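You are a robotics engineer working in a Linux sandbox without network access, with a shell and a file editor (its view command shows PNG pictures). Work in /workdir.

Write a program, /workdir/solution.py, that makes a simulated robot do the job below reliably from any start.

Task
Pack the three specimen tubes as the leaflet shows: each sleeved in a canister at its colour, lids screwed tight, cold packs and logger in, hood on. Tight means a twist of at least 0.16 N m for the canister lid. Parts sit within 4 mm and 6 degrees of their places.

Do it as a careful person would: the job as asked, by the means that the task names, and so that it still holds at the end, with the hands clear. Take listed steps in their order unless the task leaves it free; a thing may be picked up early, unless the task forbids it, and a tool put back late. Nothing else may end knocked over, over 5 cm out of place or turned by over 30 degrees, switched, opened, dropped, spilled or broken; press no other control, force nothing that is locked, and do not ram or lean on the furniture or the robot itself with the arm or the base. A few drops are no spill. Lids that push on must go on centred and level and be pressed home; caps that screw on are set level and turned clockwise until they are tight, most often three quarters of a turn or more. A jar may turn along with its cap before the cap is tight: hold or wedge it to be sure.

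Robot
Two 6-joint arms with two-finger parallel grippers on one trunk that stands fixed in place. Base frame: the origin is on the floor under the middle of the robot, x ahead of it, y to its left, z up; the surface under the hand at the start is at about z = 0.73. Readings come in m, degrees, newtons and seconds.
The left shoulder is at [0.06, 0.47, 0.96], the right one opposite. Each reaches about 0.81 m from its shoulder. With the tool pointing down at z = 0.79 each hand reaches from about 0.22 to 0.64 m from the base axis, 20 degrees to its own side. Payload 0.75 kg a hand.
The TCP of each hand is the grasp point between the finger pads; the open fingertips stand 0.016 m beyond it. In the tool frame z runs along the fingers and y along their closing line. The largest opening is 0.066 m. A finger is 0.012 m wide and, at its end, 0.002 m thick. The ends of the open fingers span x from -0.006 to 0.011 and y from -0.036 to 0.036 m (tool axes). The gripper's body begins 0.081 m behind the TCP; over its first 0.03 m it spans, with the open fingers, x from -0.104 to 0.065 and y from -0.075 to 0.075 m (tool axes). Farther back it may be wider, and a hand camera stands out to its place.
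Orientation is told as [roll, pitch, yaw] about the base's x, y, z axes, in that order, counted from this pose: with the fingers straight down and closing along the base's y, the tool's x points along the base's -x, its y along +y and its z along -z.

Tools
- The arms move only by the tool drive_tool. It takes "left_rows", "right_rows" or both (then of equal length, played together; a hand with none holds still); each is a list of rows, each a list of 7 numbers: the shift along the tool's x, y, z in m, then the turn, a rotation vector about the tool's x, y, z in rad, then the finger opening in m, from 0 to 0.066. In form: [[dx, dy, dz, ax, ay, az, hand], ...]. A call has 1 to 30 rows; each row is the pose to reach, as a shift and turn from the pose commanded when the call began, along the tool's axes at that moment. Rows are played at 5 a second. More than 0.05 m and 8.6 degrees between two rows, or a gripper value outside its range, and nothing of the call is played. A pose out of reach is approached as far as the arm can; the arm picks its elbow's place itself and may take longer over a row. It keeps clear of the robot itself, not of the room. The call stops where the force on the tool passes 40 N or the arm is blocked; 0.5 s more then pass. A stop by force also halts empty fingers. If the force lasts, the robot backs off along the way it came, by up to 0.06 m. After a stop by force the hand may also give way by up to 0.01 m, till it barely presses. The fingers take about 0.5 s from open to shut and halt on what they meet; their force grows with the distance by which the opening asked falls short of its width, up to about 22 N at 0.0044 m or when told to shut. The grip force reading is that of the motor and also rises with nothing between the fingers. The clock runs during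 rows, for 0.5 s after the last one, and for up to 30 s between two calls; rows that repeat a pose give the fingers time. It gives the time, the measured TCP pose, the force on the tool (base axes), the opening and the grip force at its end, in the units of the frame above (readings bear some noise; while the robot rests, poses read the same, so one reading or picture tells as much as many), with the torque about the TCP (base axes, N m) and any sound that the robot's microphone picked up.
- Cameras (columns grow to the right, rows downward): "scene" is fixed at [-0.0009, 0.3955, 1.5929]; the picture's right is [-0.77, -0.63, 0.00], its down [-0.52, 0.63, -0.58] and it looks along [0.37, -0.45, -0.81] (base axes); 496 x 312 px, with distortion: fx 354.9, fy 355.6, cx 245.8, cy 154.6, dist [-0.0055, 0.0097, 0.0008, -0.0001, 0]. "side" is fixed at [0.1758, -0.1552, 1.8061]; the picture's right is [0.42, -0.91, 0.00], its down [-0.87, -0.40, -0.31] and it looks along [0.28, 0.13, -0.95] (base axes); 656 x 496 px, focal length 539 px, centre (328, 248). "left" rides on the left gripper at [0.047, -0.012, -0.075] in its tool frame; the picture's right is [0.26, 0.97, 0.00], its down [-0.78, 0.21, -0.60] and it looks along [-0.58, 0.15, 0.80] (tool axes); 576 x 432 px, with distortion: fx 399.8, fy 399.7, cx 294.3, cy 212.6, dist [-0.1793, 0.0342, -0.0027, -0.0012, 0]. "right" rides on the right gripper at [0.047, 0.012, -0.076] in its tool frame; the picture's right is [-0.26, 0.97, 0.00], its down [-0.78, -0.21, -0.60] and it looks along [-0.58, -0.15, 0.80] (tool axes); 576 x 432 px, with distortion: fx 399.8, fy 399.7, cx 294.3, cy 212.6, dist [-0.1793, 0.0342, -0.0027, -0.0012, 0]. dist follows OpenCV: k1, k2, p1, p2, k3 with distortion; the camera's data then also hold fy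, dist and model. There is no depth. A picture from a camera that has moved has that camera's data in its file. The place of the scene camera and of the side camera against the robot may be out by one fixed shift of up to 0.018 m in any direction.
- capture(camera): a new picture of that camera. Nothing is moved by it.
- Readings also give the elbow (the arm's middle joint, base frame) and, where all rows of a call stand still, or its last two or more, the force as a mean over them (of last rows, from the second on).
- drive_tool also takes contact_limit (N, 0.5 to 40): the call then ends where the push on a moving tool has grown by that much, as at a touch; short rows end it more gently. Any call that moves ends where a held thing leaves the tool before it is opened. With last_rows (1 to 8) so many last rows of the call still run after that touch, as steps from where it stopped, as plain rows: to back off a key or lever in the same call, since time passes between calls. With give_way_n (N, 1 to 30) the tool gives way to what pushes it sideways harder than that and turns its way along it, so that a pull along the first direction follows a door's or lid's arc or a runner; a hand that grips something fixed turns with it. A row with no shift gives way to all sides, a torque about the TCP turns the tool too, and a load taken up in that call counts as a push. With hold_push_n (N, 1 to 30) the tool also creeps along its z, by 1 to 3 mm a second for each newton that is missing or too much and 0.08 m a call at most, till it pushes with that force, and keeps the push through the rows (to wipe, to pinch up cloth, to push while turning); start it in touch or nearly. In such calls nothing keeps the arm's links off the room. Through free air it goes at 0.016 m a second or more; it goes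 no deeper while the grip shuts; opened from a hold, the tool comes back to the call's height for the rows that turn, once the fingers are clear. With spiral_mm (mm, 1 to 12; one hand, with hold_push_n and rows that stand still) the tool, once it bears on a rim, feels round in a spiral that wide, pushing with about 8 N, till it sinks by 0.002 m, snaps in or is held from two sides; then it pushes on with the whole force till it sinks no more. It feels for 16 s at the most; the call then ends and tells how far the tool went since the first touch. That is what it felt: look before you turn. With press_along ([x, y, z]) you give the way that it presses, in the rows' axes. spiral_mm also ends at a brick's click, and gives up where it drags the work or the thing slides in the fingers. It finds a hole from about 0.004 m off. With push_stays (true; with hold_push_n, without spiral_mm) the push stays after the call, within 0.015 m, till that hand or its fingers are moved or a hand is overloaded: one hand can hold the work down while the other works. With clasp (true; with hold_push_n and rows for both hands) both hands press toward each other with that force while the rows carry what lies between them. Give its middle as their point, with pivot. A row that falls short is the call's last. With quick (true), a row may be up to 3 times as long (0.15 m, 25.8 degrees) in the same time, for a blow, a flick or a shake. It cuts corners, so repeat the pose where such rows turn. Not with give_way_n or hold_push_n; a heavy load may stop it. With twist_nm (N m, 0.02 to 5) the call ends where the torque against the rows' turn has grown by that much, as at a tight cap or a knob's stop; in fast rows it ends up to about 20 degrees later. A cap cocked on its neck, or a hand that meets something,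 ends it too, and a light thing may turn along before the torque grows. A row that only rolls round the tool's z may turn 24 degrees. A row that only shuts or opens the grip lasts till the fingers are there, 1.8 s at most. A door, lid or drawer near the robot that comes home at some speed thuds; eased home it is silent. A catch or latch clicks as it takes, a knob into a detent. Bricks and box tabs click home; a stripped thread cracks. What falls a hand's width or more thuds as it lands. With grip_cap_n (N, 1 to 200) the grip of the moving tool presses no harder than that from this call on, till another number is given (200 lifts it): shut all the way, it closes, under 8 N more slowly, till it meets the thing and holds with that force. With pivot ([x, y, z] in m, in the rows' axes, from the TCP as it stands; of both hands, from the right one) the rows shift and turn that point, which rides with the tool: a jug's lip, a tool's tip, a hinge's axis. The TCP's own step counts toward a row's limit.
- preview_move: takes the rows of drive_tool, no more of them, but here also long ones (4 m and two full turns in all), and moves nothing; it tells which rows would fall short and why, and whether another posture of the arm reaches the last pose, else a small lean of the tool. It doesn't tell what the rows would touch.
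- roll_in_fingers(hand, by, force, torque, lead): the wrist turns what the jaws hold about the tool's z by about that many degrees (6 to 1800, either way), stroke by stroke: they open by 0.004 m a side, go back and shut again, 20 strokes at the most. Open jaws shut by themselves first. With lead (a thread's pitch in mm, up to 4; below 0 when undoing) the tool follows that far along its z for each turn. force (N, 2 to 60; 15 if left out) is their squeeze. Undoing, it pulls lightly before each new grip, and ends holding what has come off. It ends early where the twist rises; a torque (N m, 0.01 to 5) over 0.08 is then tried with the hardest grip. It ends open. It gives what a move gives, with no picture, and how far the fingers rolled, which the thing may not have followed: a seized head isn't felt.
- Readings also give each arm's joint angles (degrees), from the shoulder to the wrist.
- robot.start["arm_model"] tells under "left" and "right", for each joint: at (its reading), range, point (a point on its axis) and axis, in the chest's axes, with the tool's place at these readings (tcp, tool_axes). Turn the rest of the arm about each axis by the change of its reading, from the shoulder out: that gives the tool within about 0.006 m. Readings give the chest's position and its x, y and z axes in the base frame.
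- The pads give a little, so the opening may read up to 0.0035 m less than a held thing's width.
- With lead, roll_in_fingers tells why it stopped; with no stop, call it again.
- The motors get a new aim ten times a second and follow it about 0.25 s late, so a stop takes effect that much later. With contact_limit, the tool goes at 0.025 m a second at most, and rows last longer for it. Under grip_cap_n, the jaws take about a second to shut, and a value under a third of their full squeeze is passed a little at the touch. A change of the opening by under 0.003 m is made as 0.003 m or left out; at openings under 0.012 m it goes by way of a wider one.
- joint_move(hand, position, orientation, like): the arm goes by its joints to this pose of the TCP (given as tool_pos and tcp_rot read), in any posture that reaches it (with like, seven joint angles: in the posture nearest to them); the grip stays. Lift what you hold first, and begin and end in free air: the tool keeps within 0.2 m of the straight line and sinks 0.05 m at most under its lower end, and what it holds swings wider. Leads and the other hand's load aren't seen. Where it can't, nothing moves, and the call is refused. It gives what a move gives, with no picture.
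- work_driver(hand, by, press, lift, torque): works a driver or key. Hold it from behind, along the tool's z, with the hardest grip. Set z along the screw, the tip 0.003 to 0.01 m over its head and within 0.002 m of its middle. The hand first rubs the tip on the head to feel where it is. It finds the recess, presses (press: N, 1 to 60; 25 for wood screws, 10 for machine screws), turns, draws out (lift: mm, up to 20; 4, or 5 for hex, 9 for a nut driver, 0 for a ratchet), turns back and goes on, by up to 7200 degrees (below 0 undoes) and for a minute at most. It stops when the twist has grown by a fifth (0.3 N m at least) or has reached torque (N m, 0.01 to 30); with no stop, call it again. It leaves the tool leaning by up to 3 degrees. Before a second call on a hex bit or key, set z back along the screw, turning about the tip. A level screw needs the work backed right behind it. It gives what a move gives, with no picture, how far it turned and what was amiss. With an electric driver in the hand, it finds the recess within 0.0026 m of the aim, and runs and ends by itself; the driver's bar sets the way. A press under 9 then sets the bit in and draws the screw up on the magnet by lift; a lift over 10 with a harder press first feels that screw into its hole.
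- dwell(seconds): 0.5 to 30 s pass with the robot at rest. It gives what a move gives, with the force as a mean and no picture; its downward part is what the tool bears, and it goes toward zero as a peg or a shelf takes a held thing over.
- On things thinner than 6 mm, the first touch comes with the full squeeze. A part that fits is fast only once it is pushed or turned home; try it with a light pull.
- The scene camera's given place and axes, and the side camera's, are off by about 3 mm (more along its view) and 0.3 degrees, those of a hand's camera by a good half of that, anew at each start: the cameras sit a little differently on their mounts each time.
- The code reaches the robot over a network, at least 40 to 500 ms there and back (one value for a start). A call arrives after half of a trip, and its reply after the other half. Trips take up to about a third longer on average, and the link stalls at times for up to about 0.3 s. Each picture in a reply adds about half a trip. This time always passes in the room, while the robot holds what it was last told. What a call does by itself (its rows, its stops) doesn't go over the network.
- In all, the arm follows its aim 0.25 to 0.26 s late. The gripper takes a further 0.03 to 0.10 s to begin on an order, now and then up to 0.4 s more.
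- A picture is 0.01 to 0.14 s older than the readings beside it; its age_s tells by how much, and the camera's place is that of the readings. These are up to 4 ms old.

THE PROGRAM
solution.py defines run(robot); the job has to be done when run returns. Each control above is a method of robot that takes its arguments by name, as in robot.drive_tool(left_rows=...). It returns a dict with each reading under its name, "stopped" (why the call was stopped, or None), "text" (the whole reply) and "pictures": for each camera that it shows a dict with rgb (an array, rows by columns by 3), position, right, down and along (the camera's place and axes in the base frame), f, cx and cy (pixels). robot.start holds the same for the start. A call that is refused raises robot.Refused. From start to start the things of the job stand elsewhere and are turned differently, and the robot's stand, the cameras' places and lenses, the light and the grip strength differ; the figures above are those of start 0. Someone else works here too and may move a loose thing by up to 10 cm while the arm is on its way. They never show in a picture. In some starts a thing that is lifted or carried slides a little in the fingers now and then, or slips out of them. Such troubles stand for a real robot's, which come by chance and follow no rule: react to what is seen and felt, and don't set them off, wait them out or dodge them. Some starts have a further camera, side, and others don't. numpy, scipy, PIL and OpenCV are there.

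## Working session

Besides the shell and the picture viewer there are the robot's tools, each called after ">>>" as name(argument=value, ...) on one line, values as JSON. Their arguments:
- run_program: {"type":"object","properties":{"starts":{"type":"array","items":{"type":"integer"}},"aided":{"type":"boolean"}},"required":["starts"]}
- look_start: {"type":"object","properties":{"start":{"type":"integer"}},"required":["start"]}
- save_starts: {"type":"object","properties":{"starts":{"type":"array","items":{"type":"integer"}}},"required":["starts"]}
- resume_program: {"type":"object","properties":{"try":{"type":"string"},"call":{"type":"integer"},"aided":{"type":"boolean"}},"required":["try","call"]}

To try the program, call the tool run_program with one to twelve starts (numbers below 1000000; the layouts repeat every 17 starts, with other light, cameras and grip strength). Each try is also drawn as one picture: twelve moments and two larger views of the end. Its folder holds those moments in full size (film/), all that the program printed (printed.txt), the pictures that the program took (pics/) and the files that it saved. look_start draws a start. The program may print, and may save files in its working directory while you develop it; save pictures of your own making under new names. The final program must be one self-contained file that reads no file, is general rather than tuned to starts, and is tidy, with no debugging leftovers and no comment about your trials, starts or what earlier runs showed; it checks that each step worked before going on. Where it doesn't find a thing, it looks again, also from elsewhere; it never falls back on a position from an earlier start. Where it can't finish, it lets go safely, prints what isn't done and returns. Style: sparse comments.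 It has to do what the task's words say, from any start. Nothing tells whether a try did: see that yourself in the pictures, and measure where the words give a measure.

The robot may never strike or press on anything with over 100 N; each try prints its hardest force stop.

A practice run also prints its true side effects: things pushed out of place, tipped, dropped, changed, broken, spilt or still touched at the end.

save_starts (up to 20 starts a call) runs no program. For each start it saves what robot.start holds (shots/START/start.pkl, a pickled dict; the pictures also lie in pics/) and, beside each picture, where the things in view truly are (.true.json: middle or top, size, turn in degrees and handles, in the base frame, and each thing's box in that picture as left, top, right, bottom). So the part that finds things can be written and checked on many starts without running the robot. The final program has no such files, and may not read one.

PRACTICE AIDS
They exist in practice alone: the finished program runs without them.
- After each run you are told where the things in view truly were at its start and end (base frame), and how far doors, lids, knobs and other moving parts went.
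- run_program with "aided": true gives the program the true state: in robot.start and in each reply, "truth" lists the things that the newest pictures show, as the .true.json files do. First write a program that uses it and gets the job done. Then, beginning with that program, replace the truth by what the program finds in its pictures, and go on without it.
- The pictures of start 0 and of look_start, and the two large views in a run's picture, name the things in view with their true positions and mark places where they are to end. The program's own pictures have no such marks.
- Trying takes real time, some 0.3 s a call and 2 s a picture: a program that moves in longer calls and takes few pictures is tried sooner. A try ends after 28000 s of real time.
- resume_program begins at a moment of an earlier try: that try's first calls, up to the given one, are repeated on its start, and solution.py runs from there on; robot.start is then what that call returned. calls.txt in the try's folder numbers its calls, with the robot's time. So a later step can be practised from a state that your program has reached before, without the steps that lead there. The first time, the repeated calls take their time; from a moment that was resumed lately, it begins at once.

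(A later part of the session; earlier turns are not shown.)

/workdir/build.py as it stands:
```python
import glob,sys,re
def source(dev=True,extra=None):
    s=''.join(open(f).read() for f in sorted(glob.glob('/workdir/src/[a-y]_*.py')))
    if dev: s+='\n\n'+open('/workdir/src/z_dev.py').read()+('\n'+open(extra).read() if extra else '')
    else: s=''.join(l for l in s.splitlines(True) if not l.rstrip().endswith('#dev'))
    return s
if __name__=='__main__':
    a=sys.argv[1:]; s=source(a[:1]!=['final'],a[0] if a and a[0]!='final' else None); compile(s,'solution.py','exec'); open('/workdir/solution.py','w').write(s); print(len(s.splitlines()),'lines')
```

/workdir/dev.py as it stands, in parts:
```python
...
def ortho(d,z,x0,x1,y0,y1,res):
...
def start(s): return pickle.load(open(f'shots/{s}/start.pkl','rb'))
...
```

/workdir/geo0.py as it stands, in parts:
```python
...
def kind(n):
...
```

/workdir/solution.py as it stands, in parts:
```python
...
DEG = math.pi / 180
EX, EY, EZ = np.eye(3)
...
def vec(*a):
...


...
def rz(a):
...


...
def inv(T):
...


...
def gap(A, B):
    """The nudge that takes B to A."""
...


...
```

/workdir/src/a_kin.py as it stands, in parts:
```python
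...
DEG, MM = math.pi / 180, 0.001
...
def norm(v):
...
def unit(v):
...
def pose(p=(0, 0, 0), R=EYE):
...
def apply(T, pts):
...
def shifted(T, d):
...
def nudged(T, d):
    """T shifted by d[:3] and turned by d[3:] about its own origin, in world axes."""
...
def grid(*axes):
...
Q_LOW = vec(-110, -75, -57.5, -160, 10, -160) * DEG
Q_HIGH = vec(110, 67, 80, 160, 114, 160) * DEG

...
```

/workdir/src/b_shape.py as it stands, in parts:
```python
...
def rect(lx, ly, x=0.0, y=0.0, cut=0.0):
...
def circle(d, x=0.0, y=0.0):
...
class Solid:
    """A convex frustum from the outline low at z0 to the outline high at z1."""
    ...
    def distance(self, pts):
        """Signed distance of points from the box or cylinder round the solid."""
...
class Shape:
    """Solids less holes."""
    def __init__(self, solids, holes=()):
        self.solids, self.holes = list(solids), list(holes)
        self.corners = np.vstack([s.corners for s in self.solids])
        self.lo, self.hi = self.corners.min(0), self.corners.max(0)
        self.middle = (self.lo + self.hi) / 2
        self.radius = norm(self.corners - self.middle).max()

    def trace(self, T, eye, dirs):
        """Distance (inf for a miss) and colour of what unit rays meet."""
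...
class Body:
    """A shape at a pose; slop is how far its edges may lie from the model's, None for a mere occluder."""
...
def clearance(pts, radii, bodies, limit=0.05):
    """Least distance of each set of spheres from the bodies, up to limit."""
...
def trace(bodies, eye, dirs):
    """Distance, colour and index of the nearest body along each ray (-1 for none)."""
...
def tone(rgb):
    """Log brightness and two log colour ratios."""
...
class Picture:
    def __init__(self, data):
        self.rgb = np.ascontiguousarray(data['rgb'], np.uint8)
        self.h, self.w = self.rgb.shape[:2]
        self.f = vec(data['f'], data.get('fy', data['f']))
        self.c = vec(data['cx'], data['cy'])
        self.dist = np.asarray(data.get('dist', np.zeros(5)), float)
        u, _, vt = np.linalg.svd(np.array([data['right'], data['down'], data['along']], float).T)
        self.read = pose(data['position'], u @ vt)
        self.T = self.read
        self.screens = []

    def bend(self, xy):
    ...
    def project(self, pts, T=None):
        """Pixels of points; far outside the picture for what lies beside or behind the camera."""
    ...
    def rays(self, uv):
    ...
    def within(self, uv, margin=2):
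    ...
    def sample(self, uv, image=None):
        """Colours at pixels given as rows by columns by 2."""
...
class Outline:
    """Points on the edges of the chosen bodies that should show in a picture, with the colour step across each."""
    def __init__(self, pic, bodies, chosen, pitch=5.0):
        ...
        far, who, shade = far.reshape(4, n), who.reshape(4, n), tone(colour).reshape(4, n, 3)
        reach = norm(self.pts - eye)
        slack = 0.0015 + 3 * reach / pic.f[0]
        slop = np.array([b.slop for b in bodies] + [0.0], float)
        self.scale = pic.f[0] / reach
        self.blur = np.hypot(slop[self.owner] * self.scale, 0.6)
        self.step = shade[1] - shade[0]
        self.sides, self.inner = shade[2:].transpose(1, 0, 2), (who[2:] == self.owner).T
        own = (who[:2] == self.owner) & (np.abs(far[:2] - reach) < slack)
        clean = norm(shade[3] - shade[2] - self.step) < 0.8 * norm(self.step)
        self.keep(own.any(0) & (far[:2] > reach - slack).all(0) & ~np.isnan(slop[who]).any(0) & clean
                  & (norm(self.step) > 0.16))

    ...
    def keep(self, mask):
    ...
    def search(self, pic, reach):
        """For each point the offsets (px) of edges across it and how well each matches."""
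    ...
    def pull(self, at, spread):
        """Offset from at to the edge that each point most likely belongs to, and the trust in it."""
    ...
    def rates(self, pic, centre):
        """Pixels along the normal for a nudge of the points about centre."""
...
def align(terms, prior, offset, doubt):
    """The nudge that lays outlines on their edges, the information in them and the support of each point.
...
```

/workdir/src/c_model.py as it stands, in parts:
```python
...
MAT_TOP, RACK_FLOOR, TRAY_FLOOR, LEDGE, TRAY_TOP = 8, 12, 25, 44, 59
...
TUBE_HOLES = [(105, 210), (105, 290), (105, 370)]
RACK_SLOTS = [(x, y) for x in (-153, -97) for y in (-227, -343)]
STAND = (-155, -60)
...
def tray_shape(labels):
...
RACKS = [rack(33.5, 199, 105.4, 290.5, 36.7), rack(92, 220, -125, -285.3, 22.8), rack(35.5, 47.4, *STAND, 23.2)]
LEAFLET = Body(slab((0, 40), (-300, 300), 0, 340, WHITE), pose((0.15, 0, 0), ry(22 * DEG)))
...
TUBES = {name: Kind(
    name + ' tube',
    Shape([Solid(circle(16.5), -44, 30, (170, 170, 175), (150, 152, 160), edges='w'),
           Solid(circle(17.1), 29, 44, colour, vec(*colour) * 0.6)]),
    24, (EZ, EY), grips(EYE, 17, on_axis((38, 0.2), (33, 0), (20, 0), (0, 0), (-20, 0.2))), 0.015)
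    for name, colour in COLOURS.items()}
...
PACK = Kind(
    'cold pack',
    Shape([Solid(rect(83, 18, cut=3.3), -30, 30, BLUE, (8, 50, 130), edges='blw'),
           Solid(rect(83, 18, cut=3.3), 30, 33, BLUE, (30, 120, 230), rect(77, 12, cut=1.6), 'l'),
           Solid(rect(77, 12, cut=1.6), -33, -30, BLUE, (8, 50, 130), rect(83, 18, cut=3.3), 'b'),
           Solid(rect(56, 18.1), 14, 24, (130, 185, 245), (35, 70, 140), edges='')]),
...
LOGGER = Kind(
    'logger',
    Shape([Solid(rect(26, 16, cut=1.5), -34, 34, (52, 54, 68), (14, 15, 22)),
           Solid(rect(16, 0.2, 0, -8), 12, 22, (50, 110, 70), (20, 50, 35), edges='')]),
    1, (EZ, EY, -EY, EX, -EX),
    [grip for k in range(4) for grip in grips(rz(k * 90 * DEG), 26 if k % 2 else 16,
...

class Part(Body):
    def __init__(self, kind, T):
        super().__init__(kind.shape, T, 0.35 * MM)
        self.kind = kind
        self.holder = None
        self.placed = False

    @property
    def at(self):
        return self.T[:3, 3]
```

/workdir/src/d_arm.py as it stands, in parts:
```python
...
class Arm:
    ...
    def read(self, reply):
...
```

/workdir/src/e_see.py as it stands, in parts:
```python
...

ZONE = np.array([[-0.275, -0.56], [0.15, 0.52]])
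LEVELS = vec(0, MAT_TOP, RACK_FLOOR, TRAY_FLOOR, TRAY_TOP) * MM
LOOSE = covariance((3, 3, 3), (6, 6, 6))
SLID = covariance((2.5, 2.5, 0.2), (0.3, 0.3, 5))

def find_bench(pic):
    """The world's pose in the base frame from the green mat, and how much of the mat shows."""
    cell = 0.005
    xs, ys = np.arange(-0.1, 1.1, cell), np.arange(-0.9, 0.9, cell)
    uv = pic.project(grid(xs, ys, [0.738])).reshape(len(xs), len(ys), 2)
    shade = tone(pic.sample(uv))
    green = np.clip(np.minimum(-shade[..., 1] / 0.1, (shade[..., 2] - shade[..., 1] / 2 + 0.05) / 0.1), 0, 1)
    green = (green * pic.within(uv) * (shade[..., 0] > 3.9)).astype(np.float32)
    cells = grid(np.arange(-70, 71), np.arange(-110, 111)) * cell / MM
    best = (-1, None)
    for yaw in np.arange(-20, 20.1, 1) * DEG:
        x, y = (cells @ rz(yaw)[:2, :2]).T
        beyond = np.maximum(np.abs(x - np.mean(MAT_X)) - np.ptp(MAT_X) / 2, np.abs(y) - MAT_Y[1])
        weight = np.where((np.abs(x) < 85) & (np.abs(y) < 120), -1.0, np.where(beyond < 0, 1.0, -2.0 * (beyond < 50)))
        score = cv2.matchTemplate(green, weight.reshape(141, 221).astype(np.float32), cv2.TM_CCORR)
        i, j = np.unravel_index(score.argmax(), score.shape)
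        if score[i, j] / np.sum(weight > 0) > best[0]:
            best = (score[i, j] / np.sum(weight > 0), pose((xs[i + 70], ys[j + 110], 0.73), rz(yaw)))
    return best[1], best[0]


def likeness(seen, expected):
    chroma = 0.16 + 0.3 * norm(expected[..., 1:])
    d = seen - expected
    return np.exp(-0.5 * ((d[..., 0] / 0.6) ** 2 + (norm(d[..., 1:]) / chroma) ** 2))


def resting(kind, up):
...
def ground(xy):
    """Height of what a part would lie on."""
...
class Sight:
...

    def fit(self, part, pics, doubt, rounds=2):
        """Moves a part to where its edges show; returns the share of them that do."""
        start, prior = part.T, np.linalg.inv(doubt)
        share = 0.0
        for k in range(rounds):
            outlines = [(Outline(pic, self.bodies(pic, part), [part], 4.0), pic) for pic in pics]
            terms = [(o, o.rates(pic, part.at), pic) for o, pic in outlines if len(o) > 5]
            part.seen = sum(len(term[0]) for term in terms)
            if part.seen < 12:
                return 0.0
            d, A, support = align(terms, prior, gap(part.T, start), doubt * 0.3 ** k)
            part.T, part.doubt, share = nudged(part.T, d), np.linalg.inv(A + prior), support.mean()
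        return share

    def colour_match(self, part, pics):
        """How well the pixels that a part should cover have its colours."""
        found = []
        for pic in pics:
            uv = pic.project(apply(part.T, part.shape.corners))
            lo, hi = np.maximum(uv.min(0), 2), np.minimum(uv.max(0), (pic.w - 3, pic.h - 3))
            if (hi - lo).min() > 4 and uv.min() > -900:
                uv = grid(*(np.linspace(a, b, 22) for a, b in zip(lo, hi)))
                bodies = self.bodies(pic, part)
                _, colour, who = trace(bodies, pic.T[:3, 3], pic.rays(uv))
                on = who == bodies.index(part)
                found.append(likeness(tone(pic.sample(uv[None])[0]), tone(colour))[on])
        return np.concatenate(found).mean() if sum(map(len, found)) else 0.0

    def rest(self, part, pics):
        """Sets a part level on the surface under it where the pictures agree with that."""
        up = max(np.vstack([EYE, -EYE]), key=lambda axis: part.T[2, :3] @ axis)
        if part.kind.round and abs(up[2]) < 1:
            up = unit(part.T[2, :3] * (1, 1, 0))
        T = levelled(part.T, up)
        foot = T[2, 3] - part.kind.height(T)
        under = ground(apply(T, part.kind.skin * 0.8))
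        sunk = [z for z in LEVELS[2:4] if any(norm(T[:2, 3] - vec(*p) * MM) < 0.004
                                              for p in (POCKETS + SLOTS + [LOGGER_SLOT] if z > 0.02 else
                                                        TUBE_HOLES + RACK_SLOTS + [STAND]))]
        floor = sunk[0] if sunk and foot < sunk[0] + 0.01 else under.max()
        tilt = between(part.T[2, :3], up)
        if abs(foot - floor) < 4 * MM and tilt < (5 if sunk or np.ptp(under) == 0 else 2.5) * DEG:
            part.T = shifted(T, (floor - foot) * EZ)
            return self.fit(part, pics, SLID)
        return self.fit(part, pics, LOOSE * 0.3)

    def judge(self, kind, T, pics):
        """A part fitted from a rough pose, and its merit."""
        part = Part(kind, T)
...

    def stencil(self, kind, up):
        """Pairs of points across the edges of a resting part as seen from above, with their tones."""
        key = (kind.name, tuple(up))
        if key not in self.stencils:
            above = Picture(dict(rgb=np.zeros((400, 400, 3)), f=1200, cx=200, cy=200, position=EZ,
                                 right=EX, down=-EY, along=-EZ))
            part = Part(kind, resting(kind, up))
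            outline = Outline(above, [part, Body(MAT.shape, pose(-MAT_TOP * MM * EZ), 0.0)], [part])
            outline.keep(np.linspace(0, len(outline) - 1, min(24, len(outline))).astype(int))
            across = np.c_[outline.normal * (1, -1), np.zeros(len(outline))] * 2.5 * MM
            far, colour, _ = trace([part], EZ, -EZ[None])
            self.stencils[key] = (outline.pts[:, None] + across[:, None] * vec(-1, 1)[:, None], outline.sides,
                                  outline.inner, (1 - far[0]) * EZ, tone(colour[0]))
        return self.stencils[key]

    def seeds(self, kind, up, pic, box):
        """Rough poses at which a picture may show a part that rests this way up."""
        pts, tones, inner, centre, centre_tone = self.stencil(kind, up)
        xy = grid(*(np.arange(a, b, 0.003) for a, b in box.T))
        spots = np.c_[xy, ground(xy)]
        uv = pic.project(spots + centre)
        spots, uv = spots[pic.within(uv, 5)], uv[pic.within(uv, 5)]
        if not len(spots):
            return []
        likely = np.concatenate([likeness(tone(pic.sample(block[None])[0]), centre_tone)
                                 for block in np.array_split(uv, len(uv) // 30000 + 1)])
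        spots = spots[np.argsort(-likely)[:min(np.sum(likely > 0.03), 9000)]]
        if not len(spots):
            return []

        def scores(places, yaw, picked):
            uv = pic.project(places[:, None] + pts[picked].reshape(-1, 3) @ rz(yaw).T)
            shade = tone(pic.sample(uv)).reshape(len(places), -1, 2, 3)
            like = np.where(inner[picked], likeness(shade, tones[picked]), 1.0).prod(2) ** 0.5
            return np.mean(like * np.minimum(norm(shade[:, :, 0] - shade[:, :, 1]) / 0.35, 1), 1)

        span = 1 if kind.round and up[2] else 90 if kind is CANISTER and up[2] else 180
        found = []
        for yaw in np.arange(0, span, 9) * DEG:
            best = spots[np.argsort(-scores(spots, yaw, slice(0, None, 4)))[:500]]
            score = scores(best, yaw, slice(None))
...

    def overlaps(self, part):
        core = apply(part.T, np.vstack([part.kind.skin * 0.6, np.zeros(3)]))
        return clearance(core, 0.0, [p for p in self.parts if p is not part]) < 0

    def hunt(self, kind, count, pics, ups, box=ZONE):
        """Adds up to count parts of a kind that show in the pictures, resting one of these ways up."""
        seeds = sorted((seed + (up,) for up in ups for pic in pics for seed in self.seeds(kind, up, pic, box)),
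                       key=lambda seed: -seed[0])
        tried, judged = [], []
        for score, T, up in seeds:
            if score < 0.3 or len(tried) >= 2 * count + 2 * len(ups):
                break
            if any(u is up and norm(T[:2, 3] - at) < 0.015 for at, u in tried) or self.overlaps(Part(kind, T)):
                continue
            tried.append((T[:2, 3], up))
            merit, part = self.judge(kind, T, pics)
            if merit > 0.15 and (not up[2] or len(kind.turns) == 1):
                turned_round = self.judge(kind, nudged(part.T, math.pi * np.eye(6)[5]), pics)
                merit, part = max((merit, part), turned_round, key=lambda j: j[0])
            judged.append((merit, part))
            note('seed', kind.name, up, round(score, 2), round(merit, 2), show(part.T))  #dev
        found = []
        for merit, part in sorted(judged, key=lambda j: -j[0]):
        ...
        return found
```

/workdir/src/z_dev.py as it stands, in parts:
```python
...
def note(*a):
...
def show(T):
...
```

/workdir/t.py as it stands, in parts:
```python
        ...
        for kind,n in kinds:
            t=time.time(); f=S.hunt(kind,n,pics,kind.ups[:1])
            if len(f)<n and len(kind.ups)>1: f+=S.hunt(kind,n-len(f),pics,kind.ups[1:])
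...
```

```bash
cd /workdir && sed -i 's/Q_HIGH = vec(110, 67,/Q_HIGH = vec(110, 69.3,/' src/a_kin.py && cat > t2.py <<'E'
import build,dev,sys; exec(build.source())
ims=[]
for s in range(17):
    p=dev.start(s)['pictures']['scene']; o=dev.off(s)+[.455,-.07,.73]; pic=Picture(p)
    sh=lambda P:np.median(tone(pic.sample(pic.project(np.array(P,float)*MM+o)[None]))[0],0)
    print(s,'mat',sh([[-150,y,8] for y in range(0,160,10)]+[[-100,y,8] for y in range(140,420,20)]),'table',sh([[-230,y,0] for y in range(-200,400,20)]))
    if s in(1,5,7,10,11,13): ims.append(dev.ortho(p,.738,.1,.9,-.7,.7,.003))
cv2.imwrite('v/a.png',np.vstack([np.hstack(ims[:3]),np.hstack(ims[3:])]))
E
OMP_NUM_THREADS=1 python t2.py
```

```text
0 mat [ 4.86 -0.2   0.  ] table [5.2  0.06 0.06]
1 mat [ 4.76 -0.35 -0.15] table [ 5.01 -0.09 -0.09]
2 mat [ 4.89 -0.31 -0.13] table [ 5.21 -0.04 -0.06]
3 mat [ 5.11 -0.26 -0.1 ] table [ 5.29  0.   -0.04]
4 mat [ 4.84 -0.28 -0.12] table [ 5.16 -0.01 -0.03]
5 mat [ 4.64 -0.33 -0.18] table [ 5.15 -0.09 -0.11]
6 mat [ 4.94 -0.21  0.  ] table [5.31 0.03 0.07]
7 mat [ 4.77 -0.42 -0.28] table [ 5.12 -0.15 -0.19]
8 mat [ 5.02 -0.18 -0.03] table [ 5.22  0.01 -0.03]
9 mat [ 4.23 -0.26 -0.25] table [ 5.18  0.02 -0.02]
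10 mat [ 4.61 -0.32 -0.2 ] table [ 5.07 -0.04 -0.11]
11 mat [ 5.06 -0.32 -0.2 ] table [ 5.28 -0.07 -0.14]
12 mat [ 4.68 -0.38 -0.19] table [ 4.91 -0.15 -0.18]
13 mat [ 4.74 -0.27 -0.12] table [ 5.09 -0.03 -0.06]
14 mat [ 4.94 -0.24 -0.05] table [5.33 0.02 0.03]
15 mat [ 4.81 -0.23 -0.06] table [ 5.05  0.   -0.02]
16 mat [ 4.79 -0.21 -0.08] table [ 5.05 -0.02 -0.04]
```

View /workdir/v/a.png

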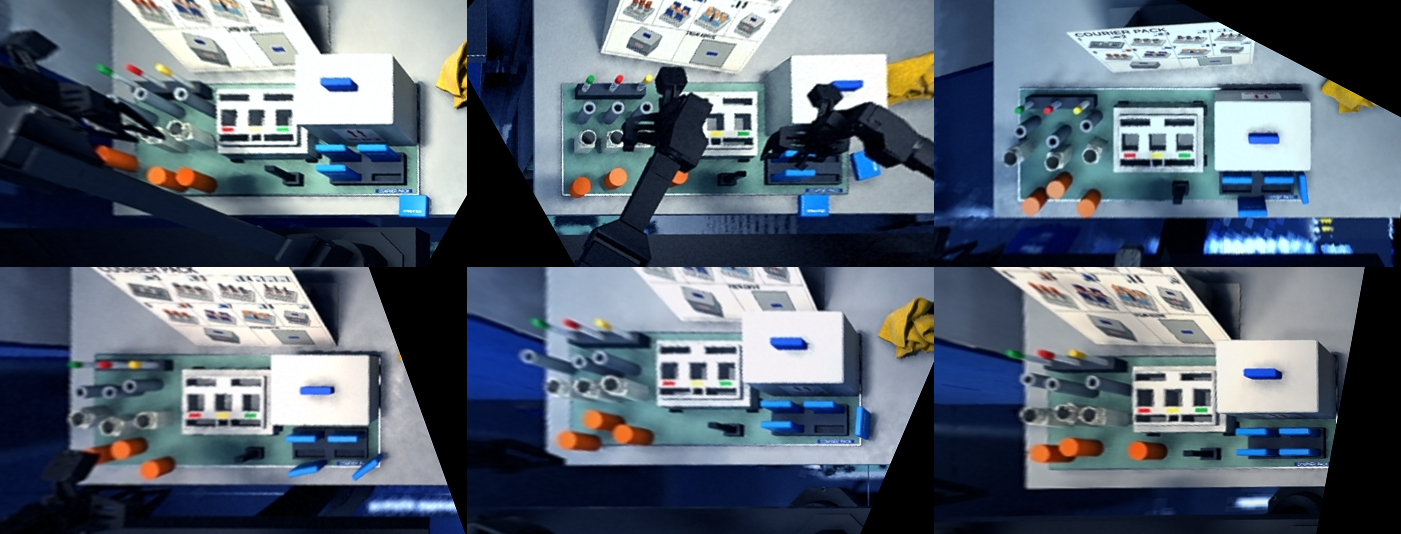

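```bash
cd /workdir && python - <<'E'
s=open('src/e_see.py').read()
a=s.index("def find_bench"); b=s.index("def likeness")
s=s[:a]+'''def overhead(pic, xs, ys, z):
    """Pixels and tones of a level plane."""
    uv = pic.project(grid(xs, ys, [z])).reshape(len(xs), len(ys), 2)
    return uv, tone(pic.sample(uv)).astype(np.float32)


def find_bench(pic):
    """The world's pose in the base frame, from the green mat and the tray's holes, and how well they match."""
    cell = 0.004
    xs, ys = np.arange(-0.1, 1.05, cell), np.arange(-0.9, 0.9, cell)
    uv, shade = overhead(pic, xs, ys, TABLE_HEIGHT + MAT_TOP * MM)
    green = np.clip((shade[..., 2] / 2 - 0.75 * shade[..., 1] - 0.05) / 0.06, 0, 1) * pic.within(uv)
    light = np.maximum(overhead(pic, xs, ys, TABLE_HEIGHT + TRAY_TOP * MM)[1][..., 0], 4.4)
    cells = grid(np.arange(-75, 76), np.arange(-125, 126), [0]) * cell
    best = (-1, None)
    for yaw in np.arange(-20, 20.1, 1) * DEG:
        local = cells @ rz(yaw)
        beyond = MAT.shape.solids[0].distance(local + MAT_TOP * MM * EZ)
        tray = (np.abs(local[:, :2]) < (0.074, 0.111)).all(1)
        mat = np.where(tray, -1.0, np.where(beyond < 1e-6, 1.0, -2.0 * (beyond < 0.05)))
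        face = np.min([hole.distance(local[tray] + 0.05 * EZ) for hole in tray_shape(COLOURS).holes], 0) > 0.001
        holes = np.zeros(len(cells))
        holes[tray] = face - face.mean()
        mat, holes = (t.reshape(151, 251).astype(np.float32) for t in (mat, holes))
        score = (cv2.matchTemplate(green.astype(np.float32), mat, cv2.TM_CCORR) / np.sum(mat > 0)
                 + cv2.matchTemplate(light, holes, cv2.TM_CCORR) / np.sum(holes ** 2) / 2)
        i, j = np.unravel_index(score.argmax(), score.shape)
        if score[i, j] > best[0]:
            best = (score[i, j], pose((xs[i + 75], ys[j + 125], TABLE_HEIGHT), rz(yaw)))
    return best[1], best[0]


'''+s[b:]
s=s.replace("ZONE = np.array","TABLE_HEIGHT = 0.73\nZONE = np.array")
a=s.index("    def fit(self, part"); b=s.index("    def colour_match")
s=s[:a]+'''    def fit(self, part, pics, doubt, rounds=2):
        """Moves a part to where its edges show; returns how well they do on all sides of it."""
        start, prior = part.T, np.linalg.inv(doubt)
        for k in range(rounds):
            outlines = [(Outline(pic, self.bodies(pic, part), [part], 4.0), pic) for pic in pics]
            terms = [(o, o.rates(pic, part.at), pic) for o, pic in outlines if len(o) > 5]
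            part.seen = sum(len(term[0]) for term in terms)
            if part.seen < 12:
                return 0.0
            d, A, support = align(terms, prior, gap(part.T, start), doubt * 0.3 ** k)
            part.T, part.doubt = nudged(part.T, d), np.linalg.inv(A + prior)
        outward = unit(np.vstack([J[:, :3] * np.sign(np.sum(J[:, :3] * (o.pts - part.at), 1))[:, None]
                                  for o, J, _ in terms])) @ part.T[:3, :3]
        sides = np.maximum(np.c_[outward, -outward], 0) ** 4
        shares = (support @ sides + support.mean()) / (sides.sum(0) + 1)
        return float(np.exp(np.log(shares + 1e-3).mean()))

'''+s[b:]
a=s.index("    def stencil(self"); b=s.index("    def overlaps")
s=s[:a]+'''    def stencil(self, kind, up):
        """Pairs of points across the edges of a resting part as seen from above, their tones and their height."""
        key = (kind.name, tuple(up))
        if key not in self.stencils:
            above = Picture(dict(rgb=np.zeros((400, 400, 3)), f=1200, cx=200, cy=200, position=EZ,
                                 right=EX, down=-EY, along=-EZ))
            part = Part(kind, resting(kind, up))
            outline = Outline(above, [part, Body(MAT.shape, pose(-MAT_TOP * MM * EZ), 0.0)], [part], 3.0)
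            outline.keep(norm(outline.pts[:, :2]) < 0.06)
            outline.keep(np.linspace(0, len(outline) - 1, 24).astype(int))
            across = outline.normal[:, None] * (1, -1) * vec(-2.5, 2.5)[:, None] * MM
            self.stencils[key] = (outline.pts[:, None, :2] + across, outline.sides, outline.inner,
                                  np.median(outline.pts[:, 2]))
        return self.stencils[key]

    def unexplained(self, pic):
        """A mask of the picture that is low on known edges and parts, and nil where something is in the way."""
        bodies = self.bodies(pic, LEAFLET)
        uv = grid(np.arange(3, pic.h, 6), np.arange(3, pic.w, 6))[:, ::-1]
        who = trace(bodies, pic.T[:3, 3], pic.rays(uv))[2]
        worth = np.array([0 if b.slop is None else 40 if b in self.parts else 100 for b in bodies] + [100], np.uint8)
        mask = cv2.resize(worth[who].reshape(pic.h // 6, -1), (pic.w, pic.h), interpolation=cv2.INTER_NEAREST)
        for u, v in Outline(pic, bodies, self.fixtures, 4.0).uv:
            cv2.circle(mask, (round(u), round(v)), 4, 40, -1)
        return mask

    def seeds(self, kind, up, pic, mask, box, floor):
        """Scores and rough poses at which a picture may show a part that rests this way up."""
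        pts, tones, inner, height = self.stencil(kind, up)
        cell, rim = 0.002, 33
        xs, ys = (np.arange(a - rim * cell, b + rim * cell, cell) for a, b in box.T)
        uv, shade = overhead(pic, xs, ys, floor + height)
        worth, shade = (pic.sample(uv, mask) * pic.within(uv)).ravel() / 100, shade.reshape(-1, 3)
        distinct, which = np.unique(tones.reshape(-1, 3).round(1) * inner.reshape(-1, 1), axis=0, return_inverse=True)
        like = np.array([likeness(shade, t) ** 0.5 if t.any() else np.ones(len(shade)) for t in distinct], np.float32)
        which = which.reshape(-1, 2)
        cells = grid(np.arange(rim, len(xs) - rim), np.arange(rim, len(ys) - rim)) @ (len(ys), 1)
        cells = cells[pic.within(uv).ravel()[cells]]

        def scores(at, steps, picked):
            total = 0.0
            for (i, j), (a, b) in zip(steps[picked], which[picked]):
                edge = np.minimum(norm(shade[at + i] - shade[at + j]) / 0.35, 1)
                total = total + like[a, at + i] * like[b, at + j] * edge * np.minimum(worth[at + i], worth[at + j])
            return total / len(steps[picked])

        found = []
        for yaw in np.arange(0, 1 if kind.round and up[2] else 90 if kind is CANISTER and up[2] else 180, 7.5) * DEG:
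            steps = np.round(pts @ rz(yaw)[:2, :2].T / cell).astype(int) @ (len(ys), 1)
            colour = sum(like[a, cells + i] * like[b, cells + j] * worth[cells + i]
                         for (i, j), (a, b) in zip(steps[::4], which[::4]))
            best = cells[colour > 1.5]
            best = best[np.argsort(-scores(best, steps, slice(1, None, 4)))[:400]]
            score = scores(best, steps, slice(None))
            for k in np.argsort(-score)[:40]:
                xy = vec(xs[best[k] // len(ys)], ys[best[k] % len(ys)])
                if score[k] > 0.25 and abs(ground(xy) - floor) < 0.01:
                    found.append((score[k], xy, yaw, up))
        return found

'''+s[b:]
a=s.index("    def hunt(self")
s=s[:a]+'''    def adopt(self, judged, count):
        found = []
        for merit, part in sorted(judged, key=lambda j: -j[0]):
            if merit > 0.38 and len(found) < count and not self.overlaps(part):
                self.parts.append(part)
                found.append(part)
        return found

    def hunt(self, kind, count, pics, ups, box=ZONE):
        """Adds up to count parts of a kind that show in the pictures, resting one of these ways up."""
        on_tray = np.clip(box, (-0.08, -0.12), (0.08, 0.12))
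        seeds = []
        for pic in pics:
            mask = self.unexplained(pic)
            for up, (area, floor) in itertools.product(ups, ((box, 4 * MM), (on_tray, TRAY_TOP * MM))):
                seeds += self.seeds(kind, up, pic, mask, area, floor)
        tried, judged = [], []
        for score, xy, yaw, up in sorted(seeds, key=lambda seed: -seed[0]):
            if len(tried) >= 3 * count + 2 * len(ups):
                break
            T = pose(np.r_[xy, ground(xy)], rz(yaw)) @ resting(kind, up)
            if any(u is up and norm(xy - at) < 0.02 for at, u in tried) or self.overlaps(Part(kind, T)):
                continue
            tried.append((xy, up))
            merit, part = self.judge(kind, T, pics)
            if merit > 0.15 and (not up[2] or len(kind.turns) == 1):
                turned_round = self.judge(kind, nudged(part.T, math.pi * np.eye(6)[5]), pics)
                note('  flip', round(merit, 2), round(turned_round[0], 2))  #dev
                merit, part = max((merit, part), turned_round, key=lambda j: j[0])
            judged.append((merit, part))
            note('seed', kind.name, up, round(score, 2), round(merit, 2), show(part.T))  #dev
        return self.adopt(judged, count)
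'''
open('src/e_see.py','w').write(s)
E
V=1 OMP_NUM_THREADS=1 python t.py 8 | grep -v "^left\|^right" | awk '!/^seed/ || $(NF-8)>0.2'
```

```text
0 (9.0 -6.0 0.0 | yaw 0.0 tilt 0.0) 0.76; 1 (7.0 -8.0 0.0 | yaw 1.0 tilt 0.0) 0.76; 2 (11.0 -8.0 0.0 | yaw 0.0 tilt 0.0) 0.72; 3 (-9.0 -4.0 0.0 | yaw 0.0 tilt 0.0) 0.66; 4 (-9.0 14.0 0.0 | yaw 1.0 tilt 0.0) 0.72; 5 (11.0 8.0 0.0 | yaw 0.0 tilt 0.0) 0.55; 6 (-9.0 0.0 0.0 | yaw 0.0 tilt 0.0) 0.80; 7 (-9.0 -10.0 0.0 | yaw 0.0 tilt 0.0) 0.79; 8 (7.0 -10.0 0.0 | yaw 0.0 tilt 0.0) 0.74; 9 (-5.0 -14.0 0.0 | yaw 0.0 tilt 0.0) 0.70; 10 (-5.0 12.0 0.0 | yaw -1.0 tilt 0.0) 0.65; 11 (9.0 22.0 0.0 | yaw 0.0 tilt 0.0) 0.68; 12 (7.0 -10.0 0.0 | yaw -1.0 tilt 0.0) 0.76; 13 (-9.0 -6.0 0.0 | yaw 1.0 tilt 0.0) 0.74; 14 (-1.0 12.0 0.0 | yaw 0.0 tilt 0.0) 0.77; 15 (-7.0 -8.0 0.0 | yaw -1.0 tilt 0.0) 0.52; 16 (-15.0 -4.0 0.0 | yaw 0.0 tilt 0.0) 0.72; 
t 2.0731356143951416 [(array([-0.28,  0.07, -0.03,  2.64, -0.52, -0.95]), array([ 1.3, -0.8, -4. , -0. ,  0.2,  0.1])), (array([-0.34,  0.33,  0.04,  2.92, -1.77,  0.44]), array([ 0.4,  0. ,  0.6,  0.1, -0. , -0. ]))]
seed lid [0. 0. 1.] 0.43 0.59 (-134.7 290.1 33.0 | yaw 0.2 tilt 0.1)
lid 1 0.9s [array([ 10.3, -96.9,  -0. ])]
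seed canister [0. 0. 1.] 0.76 0.68 (-50.1 370.1 41.0 | yaw 0.3 tilt 0.1)
seed canister [0. 0. 1.] 0.62 0.62 (-39.0 279.2 41.0 | yaw 15.6 tilt 0.3)
seed canister [0. 0. 1.] 0.46 0.61 (-75.9 192.5 41.0 | yaw 68.9 tilt 0.1)
canister 3 0.9s [array([-0.1,  0.1, -0. ]), array([-0. ,  0.2, -0. ]), array([ 0.1,  0.5, -0. ])]
seed sleeve [0. 0. 1.] 0.72 0.65 (36.5 184.7 46.0 | yaw 1.4 tilt 0.0)
seed sleeve [0. 0. 1.] 0.72 0.66 (27.6 319.1 46.0 | yaw 0.2 tilt 0.1)
  flip 0.29 0.25
seed sleeve [0. 1. 0.] 0.71 0.29 (59.1 461.3 17.7 | yaw 4.0 tilt 90.0)
  flip 0.25 0.28
seed sleeve [0. 1. 0.] 0.65 0.28 (37.2 460.2 15.9 | yaw 174.6 tilt 91.1)
  flip 0.29 0.31
seed sleeve [0. 1. 0.] 0.64 0.31 (83.0 462.1 17.7 | yaw -179.3 tilt 90.0)
  flip 0.25 0.4
seed sleeve [0. 1. 0.] 0.62 0.4 (117.1 461.7 15.0 | yaw -2.7 tilt 97.9)
  flip 0.28 0.45
seed sleeve [0. 1. 0.] 0.61 0.45 (12.1 473.2 17.7 | yaw -10.0 tilt 90.0)
sleeve 3 2.0s [array([-0.4,  0.1, -0. ]), array([-0.5,  0.7, -0. ]), array([-0.9,  0.2,  0.7])]
red tube 0 1.1s []
yellow tube 0 1.1s []
seed green tube [0. 0. 1.] 0.68 0.66 (104.5 370.0 56.0 | yaw 0.1 tilt 0.0)
green tube 1 0.3s [array([-0.5,  0. , -0. ])]
seed cold pack [0. 0. 1.] 0.83 0.64 (-97.1 -226.9 45.1 | yaw 89.8 tilt 0.0)
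seed cold pack [0. 0. 1.] 0.65 0.65 (-189.2 -340.4 41.0 | yaw 102.7 tilt 0.1)
seed cold pack [0. 0. 1.] 0.56 0.25 (-93.8 -237.5 45.6 | yaw 88.8 tilt 6.6)
seed cold pack [0. 0. 1.] 0.5 0.63 (-97.0 -343.0 45.0 | yaw 90.3 tilt 0.1)
  flip 0.56 0.6
seed cold pack [0. 1. 0.] 0.63 0.6 (-235.3 -215.1 9.0 | yaw -86.4 tilt 89.9)
  flip 0.2 0.0
seed cold pack [-0. -0. -1.] 0.43 0.28 (-261.2 -275.7 33.0 | yaw 93.4 tilt 180.0)
  flip 0.22 0.18
seed cold pack [1. 0. 0.] 0.42 0.22 (-237.2 -308.3 41.5 | yaw 142.9 tilt 90.0)
  flip 0.17 0.2
cold pack 4 5.6s [array([-0.2,  0.6, -0. ]), array([-0.1,  0.1,  0.1]), array([ 0., -0., -0.]), array([-0.3, -0.1,  0. ])]
  flip 0.24 0.24
seed logger [0. 0. 1.] 0.6 0.24 (-86.6 -282.1 34.3 | yaw 86.8 tilt 0.5)
  flip 0.34 0.23
seed logger [1. 0. 0.] 0.6 0.34 (-160.9 -217.9 14.2 | yaw 178.1 tilt 89.4)
  flip 0.17 0.19
logger 0 10.3s []
hood 0 0.7s []
```

```bash
cd /workdir && cat >> t.py <<'E'
    def zoom(part,pics):
        out=[]
        for pic in pics:
            uv=pic.project(part.at[None])[0]
            if not pic.within(uv): continue
            o=Outline(pic,S.bodies(pic,part),[part],4.0)
            if not len(o): continue
            o.search(pic,4); tr=o.pull(np.zeros(len(o)),0.5+o.blur)[1]; k=2.6
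            A_=np.array([[k,0,190-uv[0]*k],[0,k,190-uv[1]*k]]); im=cv2.warpAffine(pic.rgb[...,::-1].copy(),A_,(380,380),flags=cv2.INTER_CUBIC)
            for u,t_ in zip(o.uv,tr): cv2.circle(im,tuple(np.round(A_@np.r_[u,1]).astype(int).tolist()),2,(0,int(255*min(t_/.8,1)),int(255*(1-min(t_/.8,1)))),-1)
            out.append(im)
        return (out+[np.zeros((380,380,3),'u1')]*4)[:4]
    sl=[p for p in S.parts if p.kind is SLEEVE][-1]
    cv2.imwrite('v/a.png',np.vstack([np.hstack(zoom(sl,P['left'][15:])),np.hstack(zoom(Part(LOGGER,pose((-.155,-.06,.046),rz(-90*DEG))),P['right']))]))
E
OMP_NUM_THREADS=1 python t.py 8 >/dev/null
```

```text
(no output)
```

View /workdir/v/a.png

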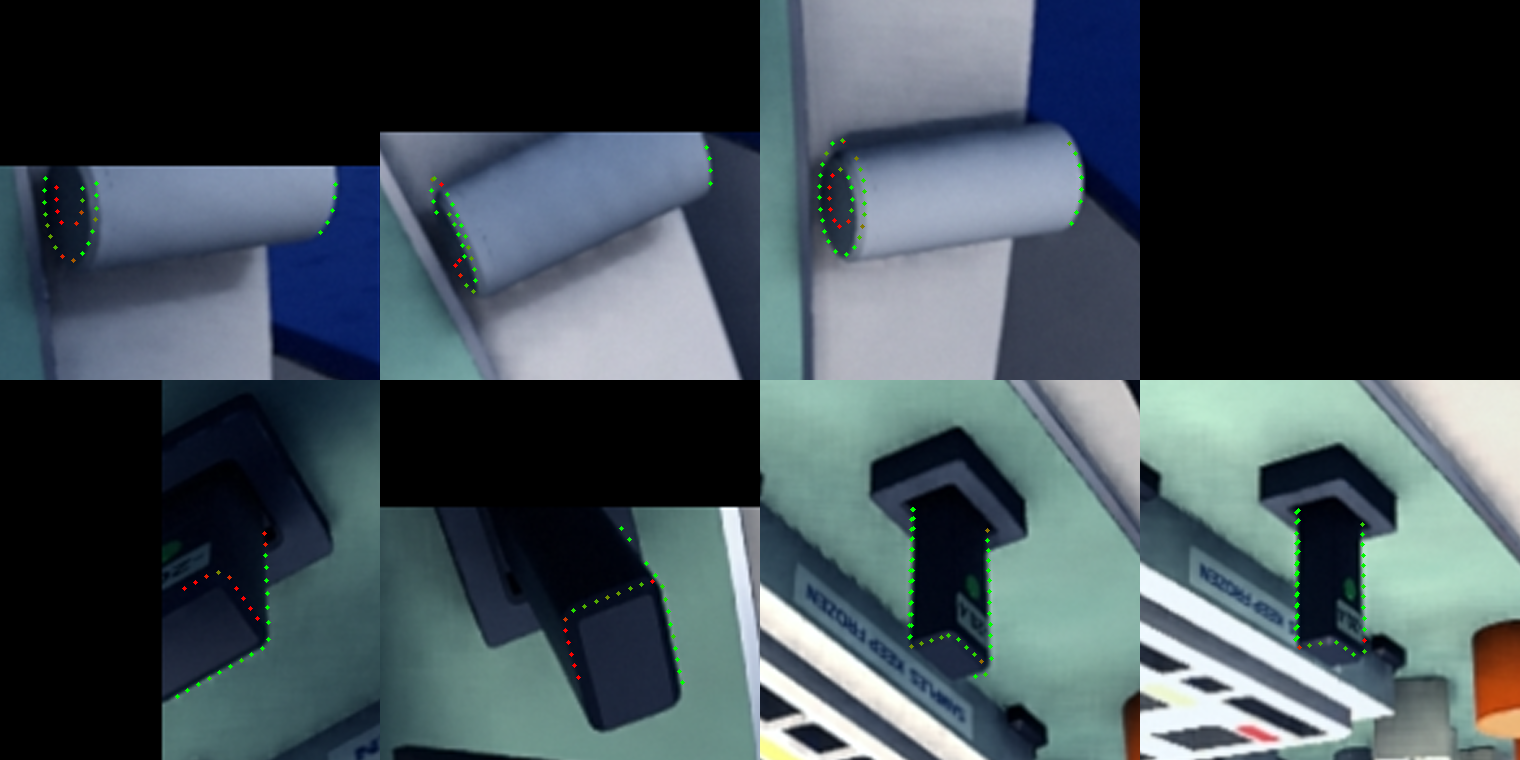

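```bash
cd /workdir && python - <<'E'
s=open('src/b_shape.py').read()
s=s.replace("""        own = (who[:2] == self.owner) & (np.abs(far[:2] - reach) < slack)
""","""        mine = who[:2] == self.owner
        slack = slack + mine * np.array([b.shape.round for b in bodies])[self.owner] * np.sqrt(0.05 / self.scale)
        own = mine & (np.abs(far[:2] - reach) < slack)
""")
s=s.replace("        self.radius = norm(self.corners - self.middle).max()\n","        self.radius = norm(self.corners - self.middle).max()\n        self.round = any(s.round for s in self.solids)\n")
s=s.replace("        self.screens = []\n","        self.screens, self.mask = [], None\n")
open('src/b_shape.py','w').write(s)
s=open('src/c_model.py').read()
s=s.replace("""    Shape([Solid(rect(26, 16, cut=1.5), -34, 34, (52, 54, 68), (14, 15, 22)),
           Solid(rect(16, 0.2, 0, -8), 12, 22, (50, 110, 70), (20, 50, 35), edges='')]),""","""    Shape([Solid(rect(26, 16, cut=1.5), -34, 32.5, (52, 54, 68), (14, 15, 22)),
           Solid(rect(26, 16, cut=1.5), 32.5, 34, (52, 54, 68), (5, 5, 8), rect(23, 13, cut=0.7), 'l'),
           Solid(rect(18, 0.2, 0, -8), 14, 27, (150, 175, 160), (65, 85, 85), edges='')]),""")
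s=s.replace("""class Part(Body):""","""HOMES = {PACK: RACK_SLOTS, LOGGER: [STAND], **{kind: TUBE_HOLES for kind in TUBES.values()}}
ACROSS = rz(-90 * DEG)


class Part(Body):""")
open('src/c_model.py','w').write(s)
s=open('src/e_see.py').read()
s=s.replace("""        outward = unit(""","""        support = support * np.concatenate([np.ones(len(o)) if pic.mask is None else
                                            pic.sample(o.uv[None], pic.mask)[0] / 100 for o, _, pic in terms])
        outward = unit(""")
s=s.replace("bodies = self.bodies(pic, LEAFLET)","bodies = self.bodies(pic)")
s=s.replace("40 if b in self.parts else 100","50 if b in self.parts else 100").replace("4, 40, -1)","3, 50, -1)")
s=s.replace("def seeds(self, kind, up, pic, mask, box, floor)","def seeds(self, kind, up, pic, box, floor)").replace("pic.sample(uv, mask)","pic.sample(uv, pic.mask)")
s=s.replace("""            mask = self.unexplained(pic)
""","""            pic.mask = self.unexplained(pic)
""").replace("self.seeds(kind, up, pic, mask, area, floor)","self.seeds(kind, up, pic, area, floor)")
s=s.replace("""        return self.adopt(judged, count)
""","""        for pic in pics:
            pic.mask = None
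        return self.adopt(judged, count)

    def hunt_at_home(self, kind, count, pics):
        places = [pose((x * MM, y * MM, RACK_FLOOR * MM + kind.half), ACROSS) for x, y in HOMES.get(kind, [])]
        judged = [self.judge(kind, T, pics) for T in places]
        note('homes', kind.name, [(round(m, 2), round(self.colour_match(p, pics), 2)) for m, p in judged])  #dev
        return self.adopt([(merit, part) for (merit, part), T in zip(judged, places)
                           if norm(part.at - T[:3, 3]) < 4 * MM and self.cap_colour(part, pics)], count)

    def cap_colour(self, part, pics):
        \"\"\"Whether a tube's cap has the colour of its kind; true of other parts.\"\"\"
        return part.kind not in TUBES.values() or part.kind is max(
            TUBES.values(), key=lambda kind: self.colour_match(Part(kind, part.T), pics))
""")
s=s.replace("""            part.T = shifted(T, (floor - foot) * EZ)
            return self.fit(part, pics, SLID)
        return self.fit(part, pics, LOOSE * 0.3)
""","""            part.T = shifted(T, (floor - foot) * EZ)
            return self.fit(part, pics, SLID)
        propped = np.ptp(under) > 0 or clearance(apply(part.T, part.kind.skin), 0.0, RACKS + [self.tray]
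                                                 + [p for p in self.parts if p is not part]) < 4 * MM
        return self.fit(part, pics, LOOSE * 0.3) * (0.9 if propped else 0.6)
""")
open('src/e_see.py','w').write(s)
s=open('t.py').read()
s=s.replace("f=S.hunt(kind,n,pics,kind.ups[:1])","f=S.hunt_at_home(kind,n,pics)\n            if len(f)<n: f+=S.hunt(kind,n-len(f),pics,kind.ups[:1])").replace("for s in range(17):","for s in range(0):")
open('t.py','w').write(s)
E
V=1 OMP_NUM_THREADS=1 python t.py 3 8 | grep -v "^left\|^right\|flip 0.[012]" | awk '!/^seed/ || $(NF-8)>0.25'
```

```text
t 1.9553027153015137 [(array([-0.04, -0.09,  0.17,  0.2 ,  0.68, -0.17]), array([-0.4,  1.2,  1.3, -0. ,  0.1,  0.1])), (array([-0.1 , -0.11,  0.26,  1.16,  1.64,  3.16]), array([-1.3, -0.3, -1.5, -0.1,  0. ,  0.1]))]
homes lid []
seed lid [0. 0. 1.] 0.6 0.67 (-157.9 207.0 32.9 | yaw 0.8 tilt 0.2)
lid 1 0.9s [array([  18.1, -186. ,   -0.1])]
homes canister []
seed canister [0. 0. 1.] 0.54 0.65 (-67.8 324.7 40.7 | yaw 17.6 tilt 0.1)
seed canister [0. 0. 1.] 0.44 0.58 (-47.8 242.8 40.8 | yaw 33.7 tilt 0.2)
seed canister [0. 0. 1.] 0.39 0.34 (-69.4 321.4 40.1 | yaw 25.7 tilt 7.6)
seed canister [0. 0. 1.] 0.38 0.3 (-46.7 440.3 36.9 | yaw 32.6 tilt 13.5)
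canister 2 2.8s [array([ 0.2, -0.3, -0.3]), array([ 0.2, -0.2, -0.2])]
homes sleeve []
seed sleeve [0. 0. 1.] 0.81 0.61 (-0.1 335.6 45.7 | yaw -0.9 tilt 0.1)
seed sleeve [0. 0. 1.] 0.68 0.47 (29.9 209.8 45.9 | yaw 0.5 tilt 0.2)
sleeve 2 2.2s [array([-0.1, -0.4, -0.3]), array([-0.1, -0.2, -0.1])]
homes red tube [(np.float64(0.4), np.float64(0.32)), (np.float64(0.69), np.float64(0.74)), (np.float64(0.26), np.float64(0.36))]
red tube 1 0.2s [array([-0.2, -0.4, -0.1])]
homes yellow tube [(np.float64(0.52), np.float64(0.49)), (np.float64(0.45), np.float64(0.36)), (np.float64(0.38), np.float64(0.36))]
yellow tube 1 0.2s [array([-0.6, -0.4, -0. ])]
homes green tube [(0.0, np.float64(0.26)), (np.float64(0.1), np.float64(0.19)), (np.float64(0.68), np.float64(0.73))]
green tube 1 0.2s [array([-0.1, -0.5, -0.2])]
homes cold pack [(np.float64(0.6), np.float64(0.56)), (0.0, np.float64(0.11)), (np.float64(0.55), np.float64(0.49)), (np.float64(0.62), np.float64(0.62))]
cold pack 3 4.1s [array([-0.1, -0. , -0. ]), array([ 0.2, -0.3, -0. ]), array([-0.1, -0.3, -0. ])]
homes logger [(np.float64(0.49), np.float64(0.43))]
logger 1 0.1s [array([-0.3, -0.5, -0. ])]
homes hood []
  flip 0.6 0.6
seed hood [0. 0. 1.] 0.42 0.6 (40.3 -295.1 71.4 | yaw -89.9 tilt 0.3)
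seed hood [0. 0. 1.] 0.26 0.6 (40.3 -295.1 71.4 | yaw -89.9 tilt 0.3)
  flip 0.58 0.6
seed hood [0. 0. 1.] 0.25 0.6 (40.3 -295.1 71.4 | yaw -89.9 tilt 0.3)
hood 1 1.4s [array([ 0.3, -0.1,  0.4])]
t 1.9891083240509033 [(array([-0.28,  0.07, -0.03,  2.64, -0.52, -0.95]), array([ 1.3, -0.8, -4. , -0. ,  0.2,  0.1])), (array([-0.34,  0.33,  0.04,  2.92, -1.77,  0.44]), array([ 0.4,  0. ,  0.6,  0.1, -0. , -0. ]))]
homes lid []
seed lid [0. 0. 1.] 0.43 0.58 (-134.7 290.1 33.0 | yaw 0.4 tilt 0.1)
lid 1 0.9s [array([ 10.3, -96.9,  -0. ])]
homes canister []
seed canister [0. 0. 1.] 0.77 0.68 (-50.1 370.1 41.0 | yaw 0.3 tilt 0.1)
seed canister [0. 0. 1.] 0.57 0.62 (-39.0 279.1 41.0 | yaw 15.6 tilt 0.3)
seed canister [0. 0. 1.] 0.41 0.58 (-75.9 192.4 41.0 | yaw 68.9 tilt 0.1)
canister 3 1.1s [array([-0.1,  0.1, -0. ]), array([-0. ,  0.1, -0. ]), array([ 0.1,  0.4, -0. ])]
homes sleeve []
seed sleeve [0. 0. 1.] 0.74 0.6 (36.6 184.7 46.0 | yaw 1.3 tilt 0.1)
seed sleeve [0. 0. 1.] 0.73 0.64 (27.6 319.2 46.0 | yaw 0.3 tilt 0.1)
sleeve 2 2.0s [array([-0.4,  0.2, -0. ]), array([-0.4,  0.7, -0. ])]
homes red tube [(np.float64(0.4), np.float64(0.29)), (np.float64(0.66), np.float64(0.65)), (np.float64(0.31), np.float64(0.35))]
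red tube 1 0.2s [array([-0.7,  0.1, -0. ])]
homes yellow tube [(np.float64(0.59), np.float64(0.54)), (np.float64(0.33), np.float64(0.18)), (np.float64(0.41), np.float64(0.35))]
yellow tube 1 0.2s [array([-0.4,  0.3, -0. ])]
homes green tube [(0.0, np.float64(0.59)), (0.0, np.float64(0.07)), (np.float64(0.65), np.float64(0.64))]
green tube 1 0.1s [array([-0.6, -0. ,  0. ])]
homes cold pack [(0.0, np.float64(0.12)), (0.0, np.float64(0.14)), (np.float64(0.64), np.float64(0.67)), (np.float64(0.63), np.float64(0.61))]
seed cold pack [0. 0. 1.] 0.69 0.62 (-189.2 -340.4 41.0 | yaw 102.7 tilt 0.1)
  flip 0.55 0.59
seed cold pack [0. 1. 0.] 0.64 0.59 (-235.3 -215.1 9.0 | yaw -86.4 tilt 89.9)
seed cold pack [-0. -0. -1.] 0.43 0.27 (-261.2 -275.7 33.0 | yaw 93.4 tilt 180.0)
cold pack 4 5.2s [array([-0.1,  0.1,  0.1]), array([ 0., -0., -0.]), array([-0.2,  0.6, -0. ]), array([-0.3, -0.1,  0. ])]
homes logger [(np.float64(0.43), np.float64(0.31))]
logger 1 0.1s [array([-0. , -0.3, -0. ])]
homes hood []
hood 0 0.7s []
```

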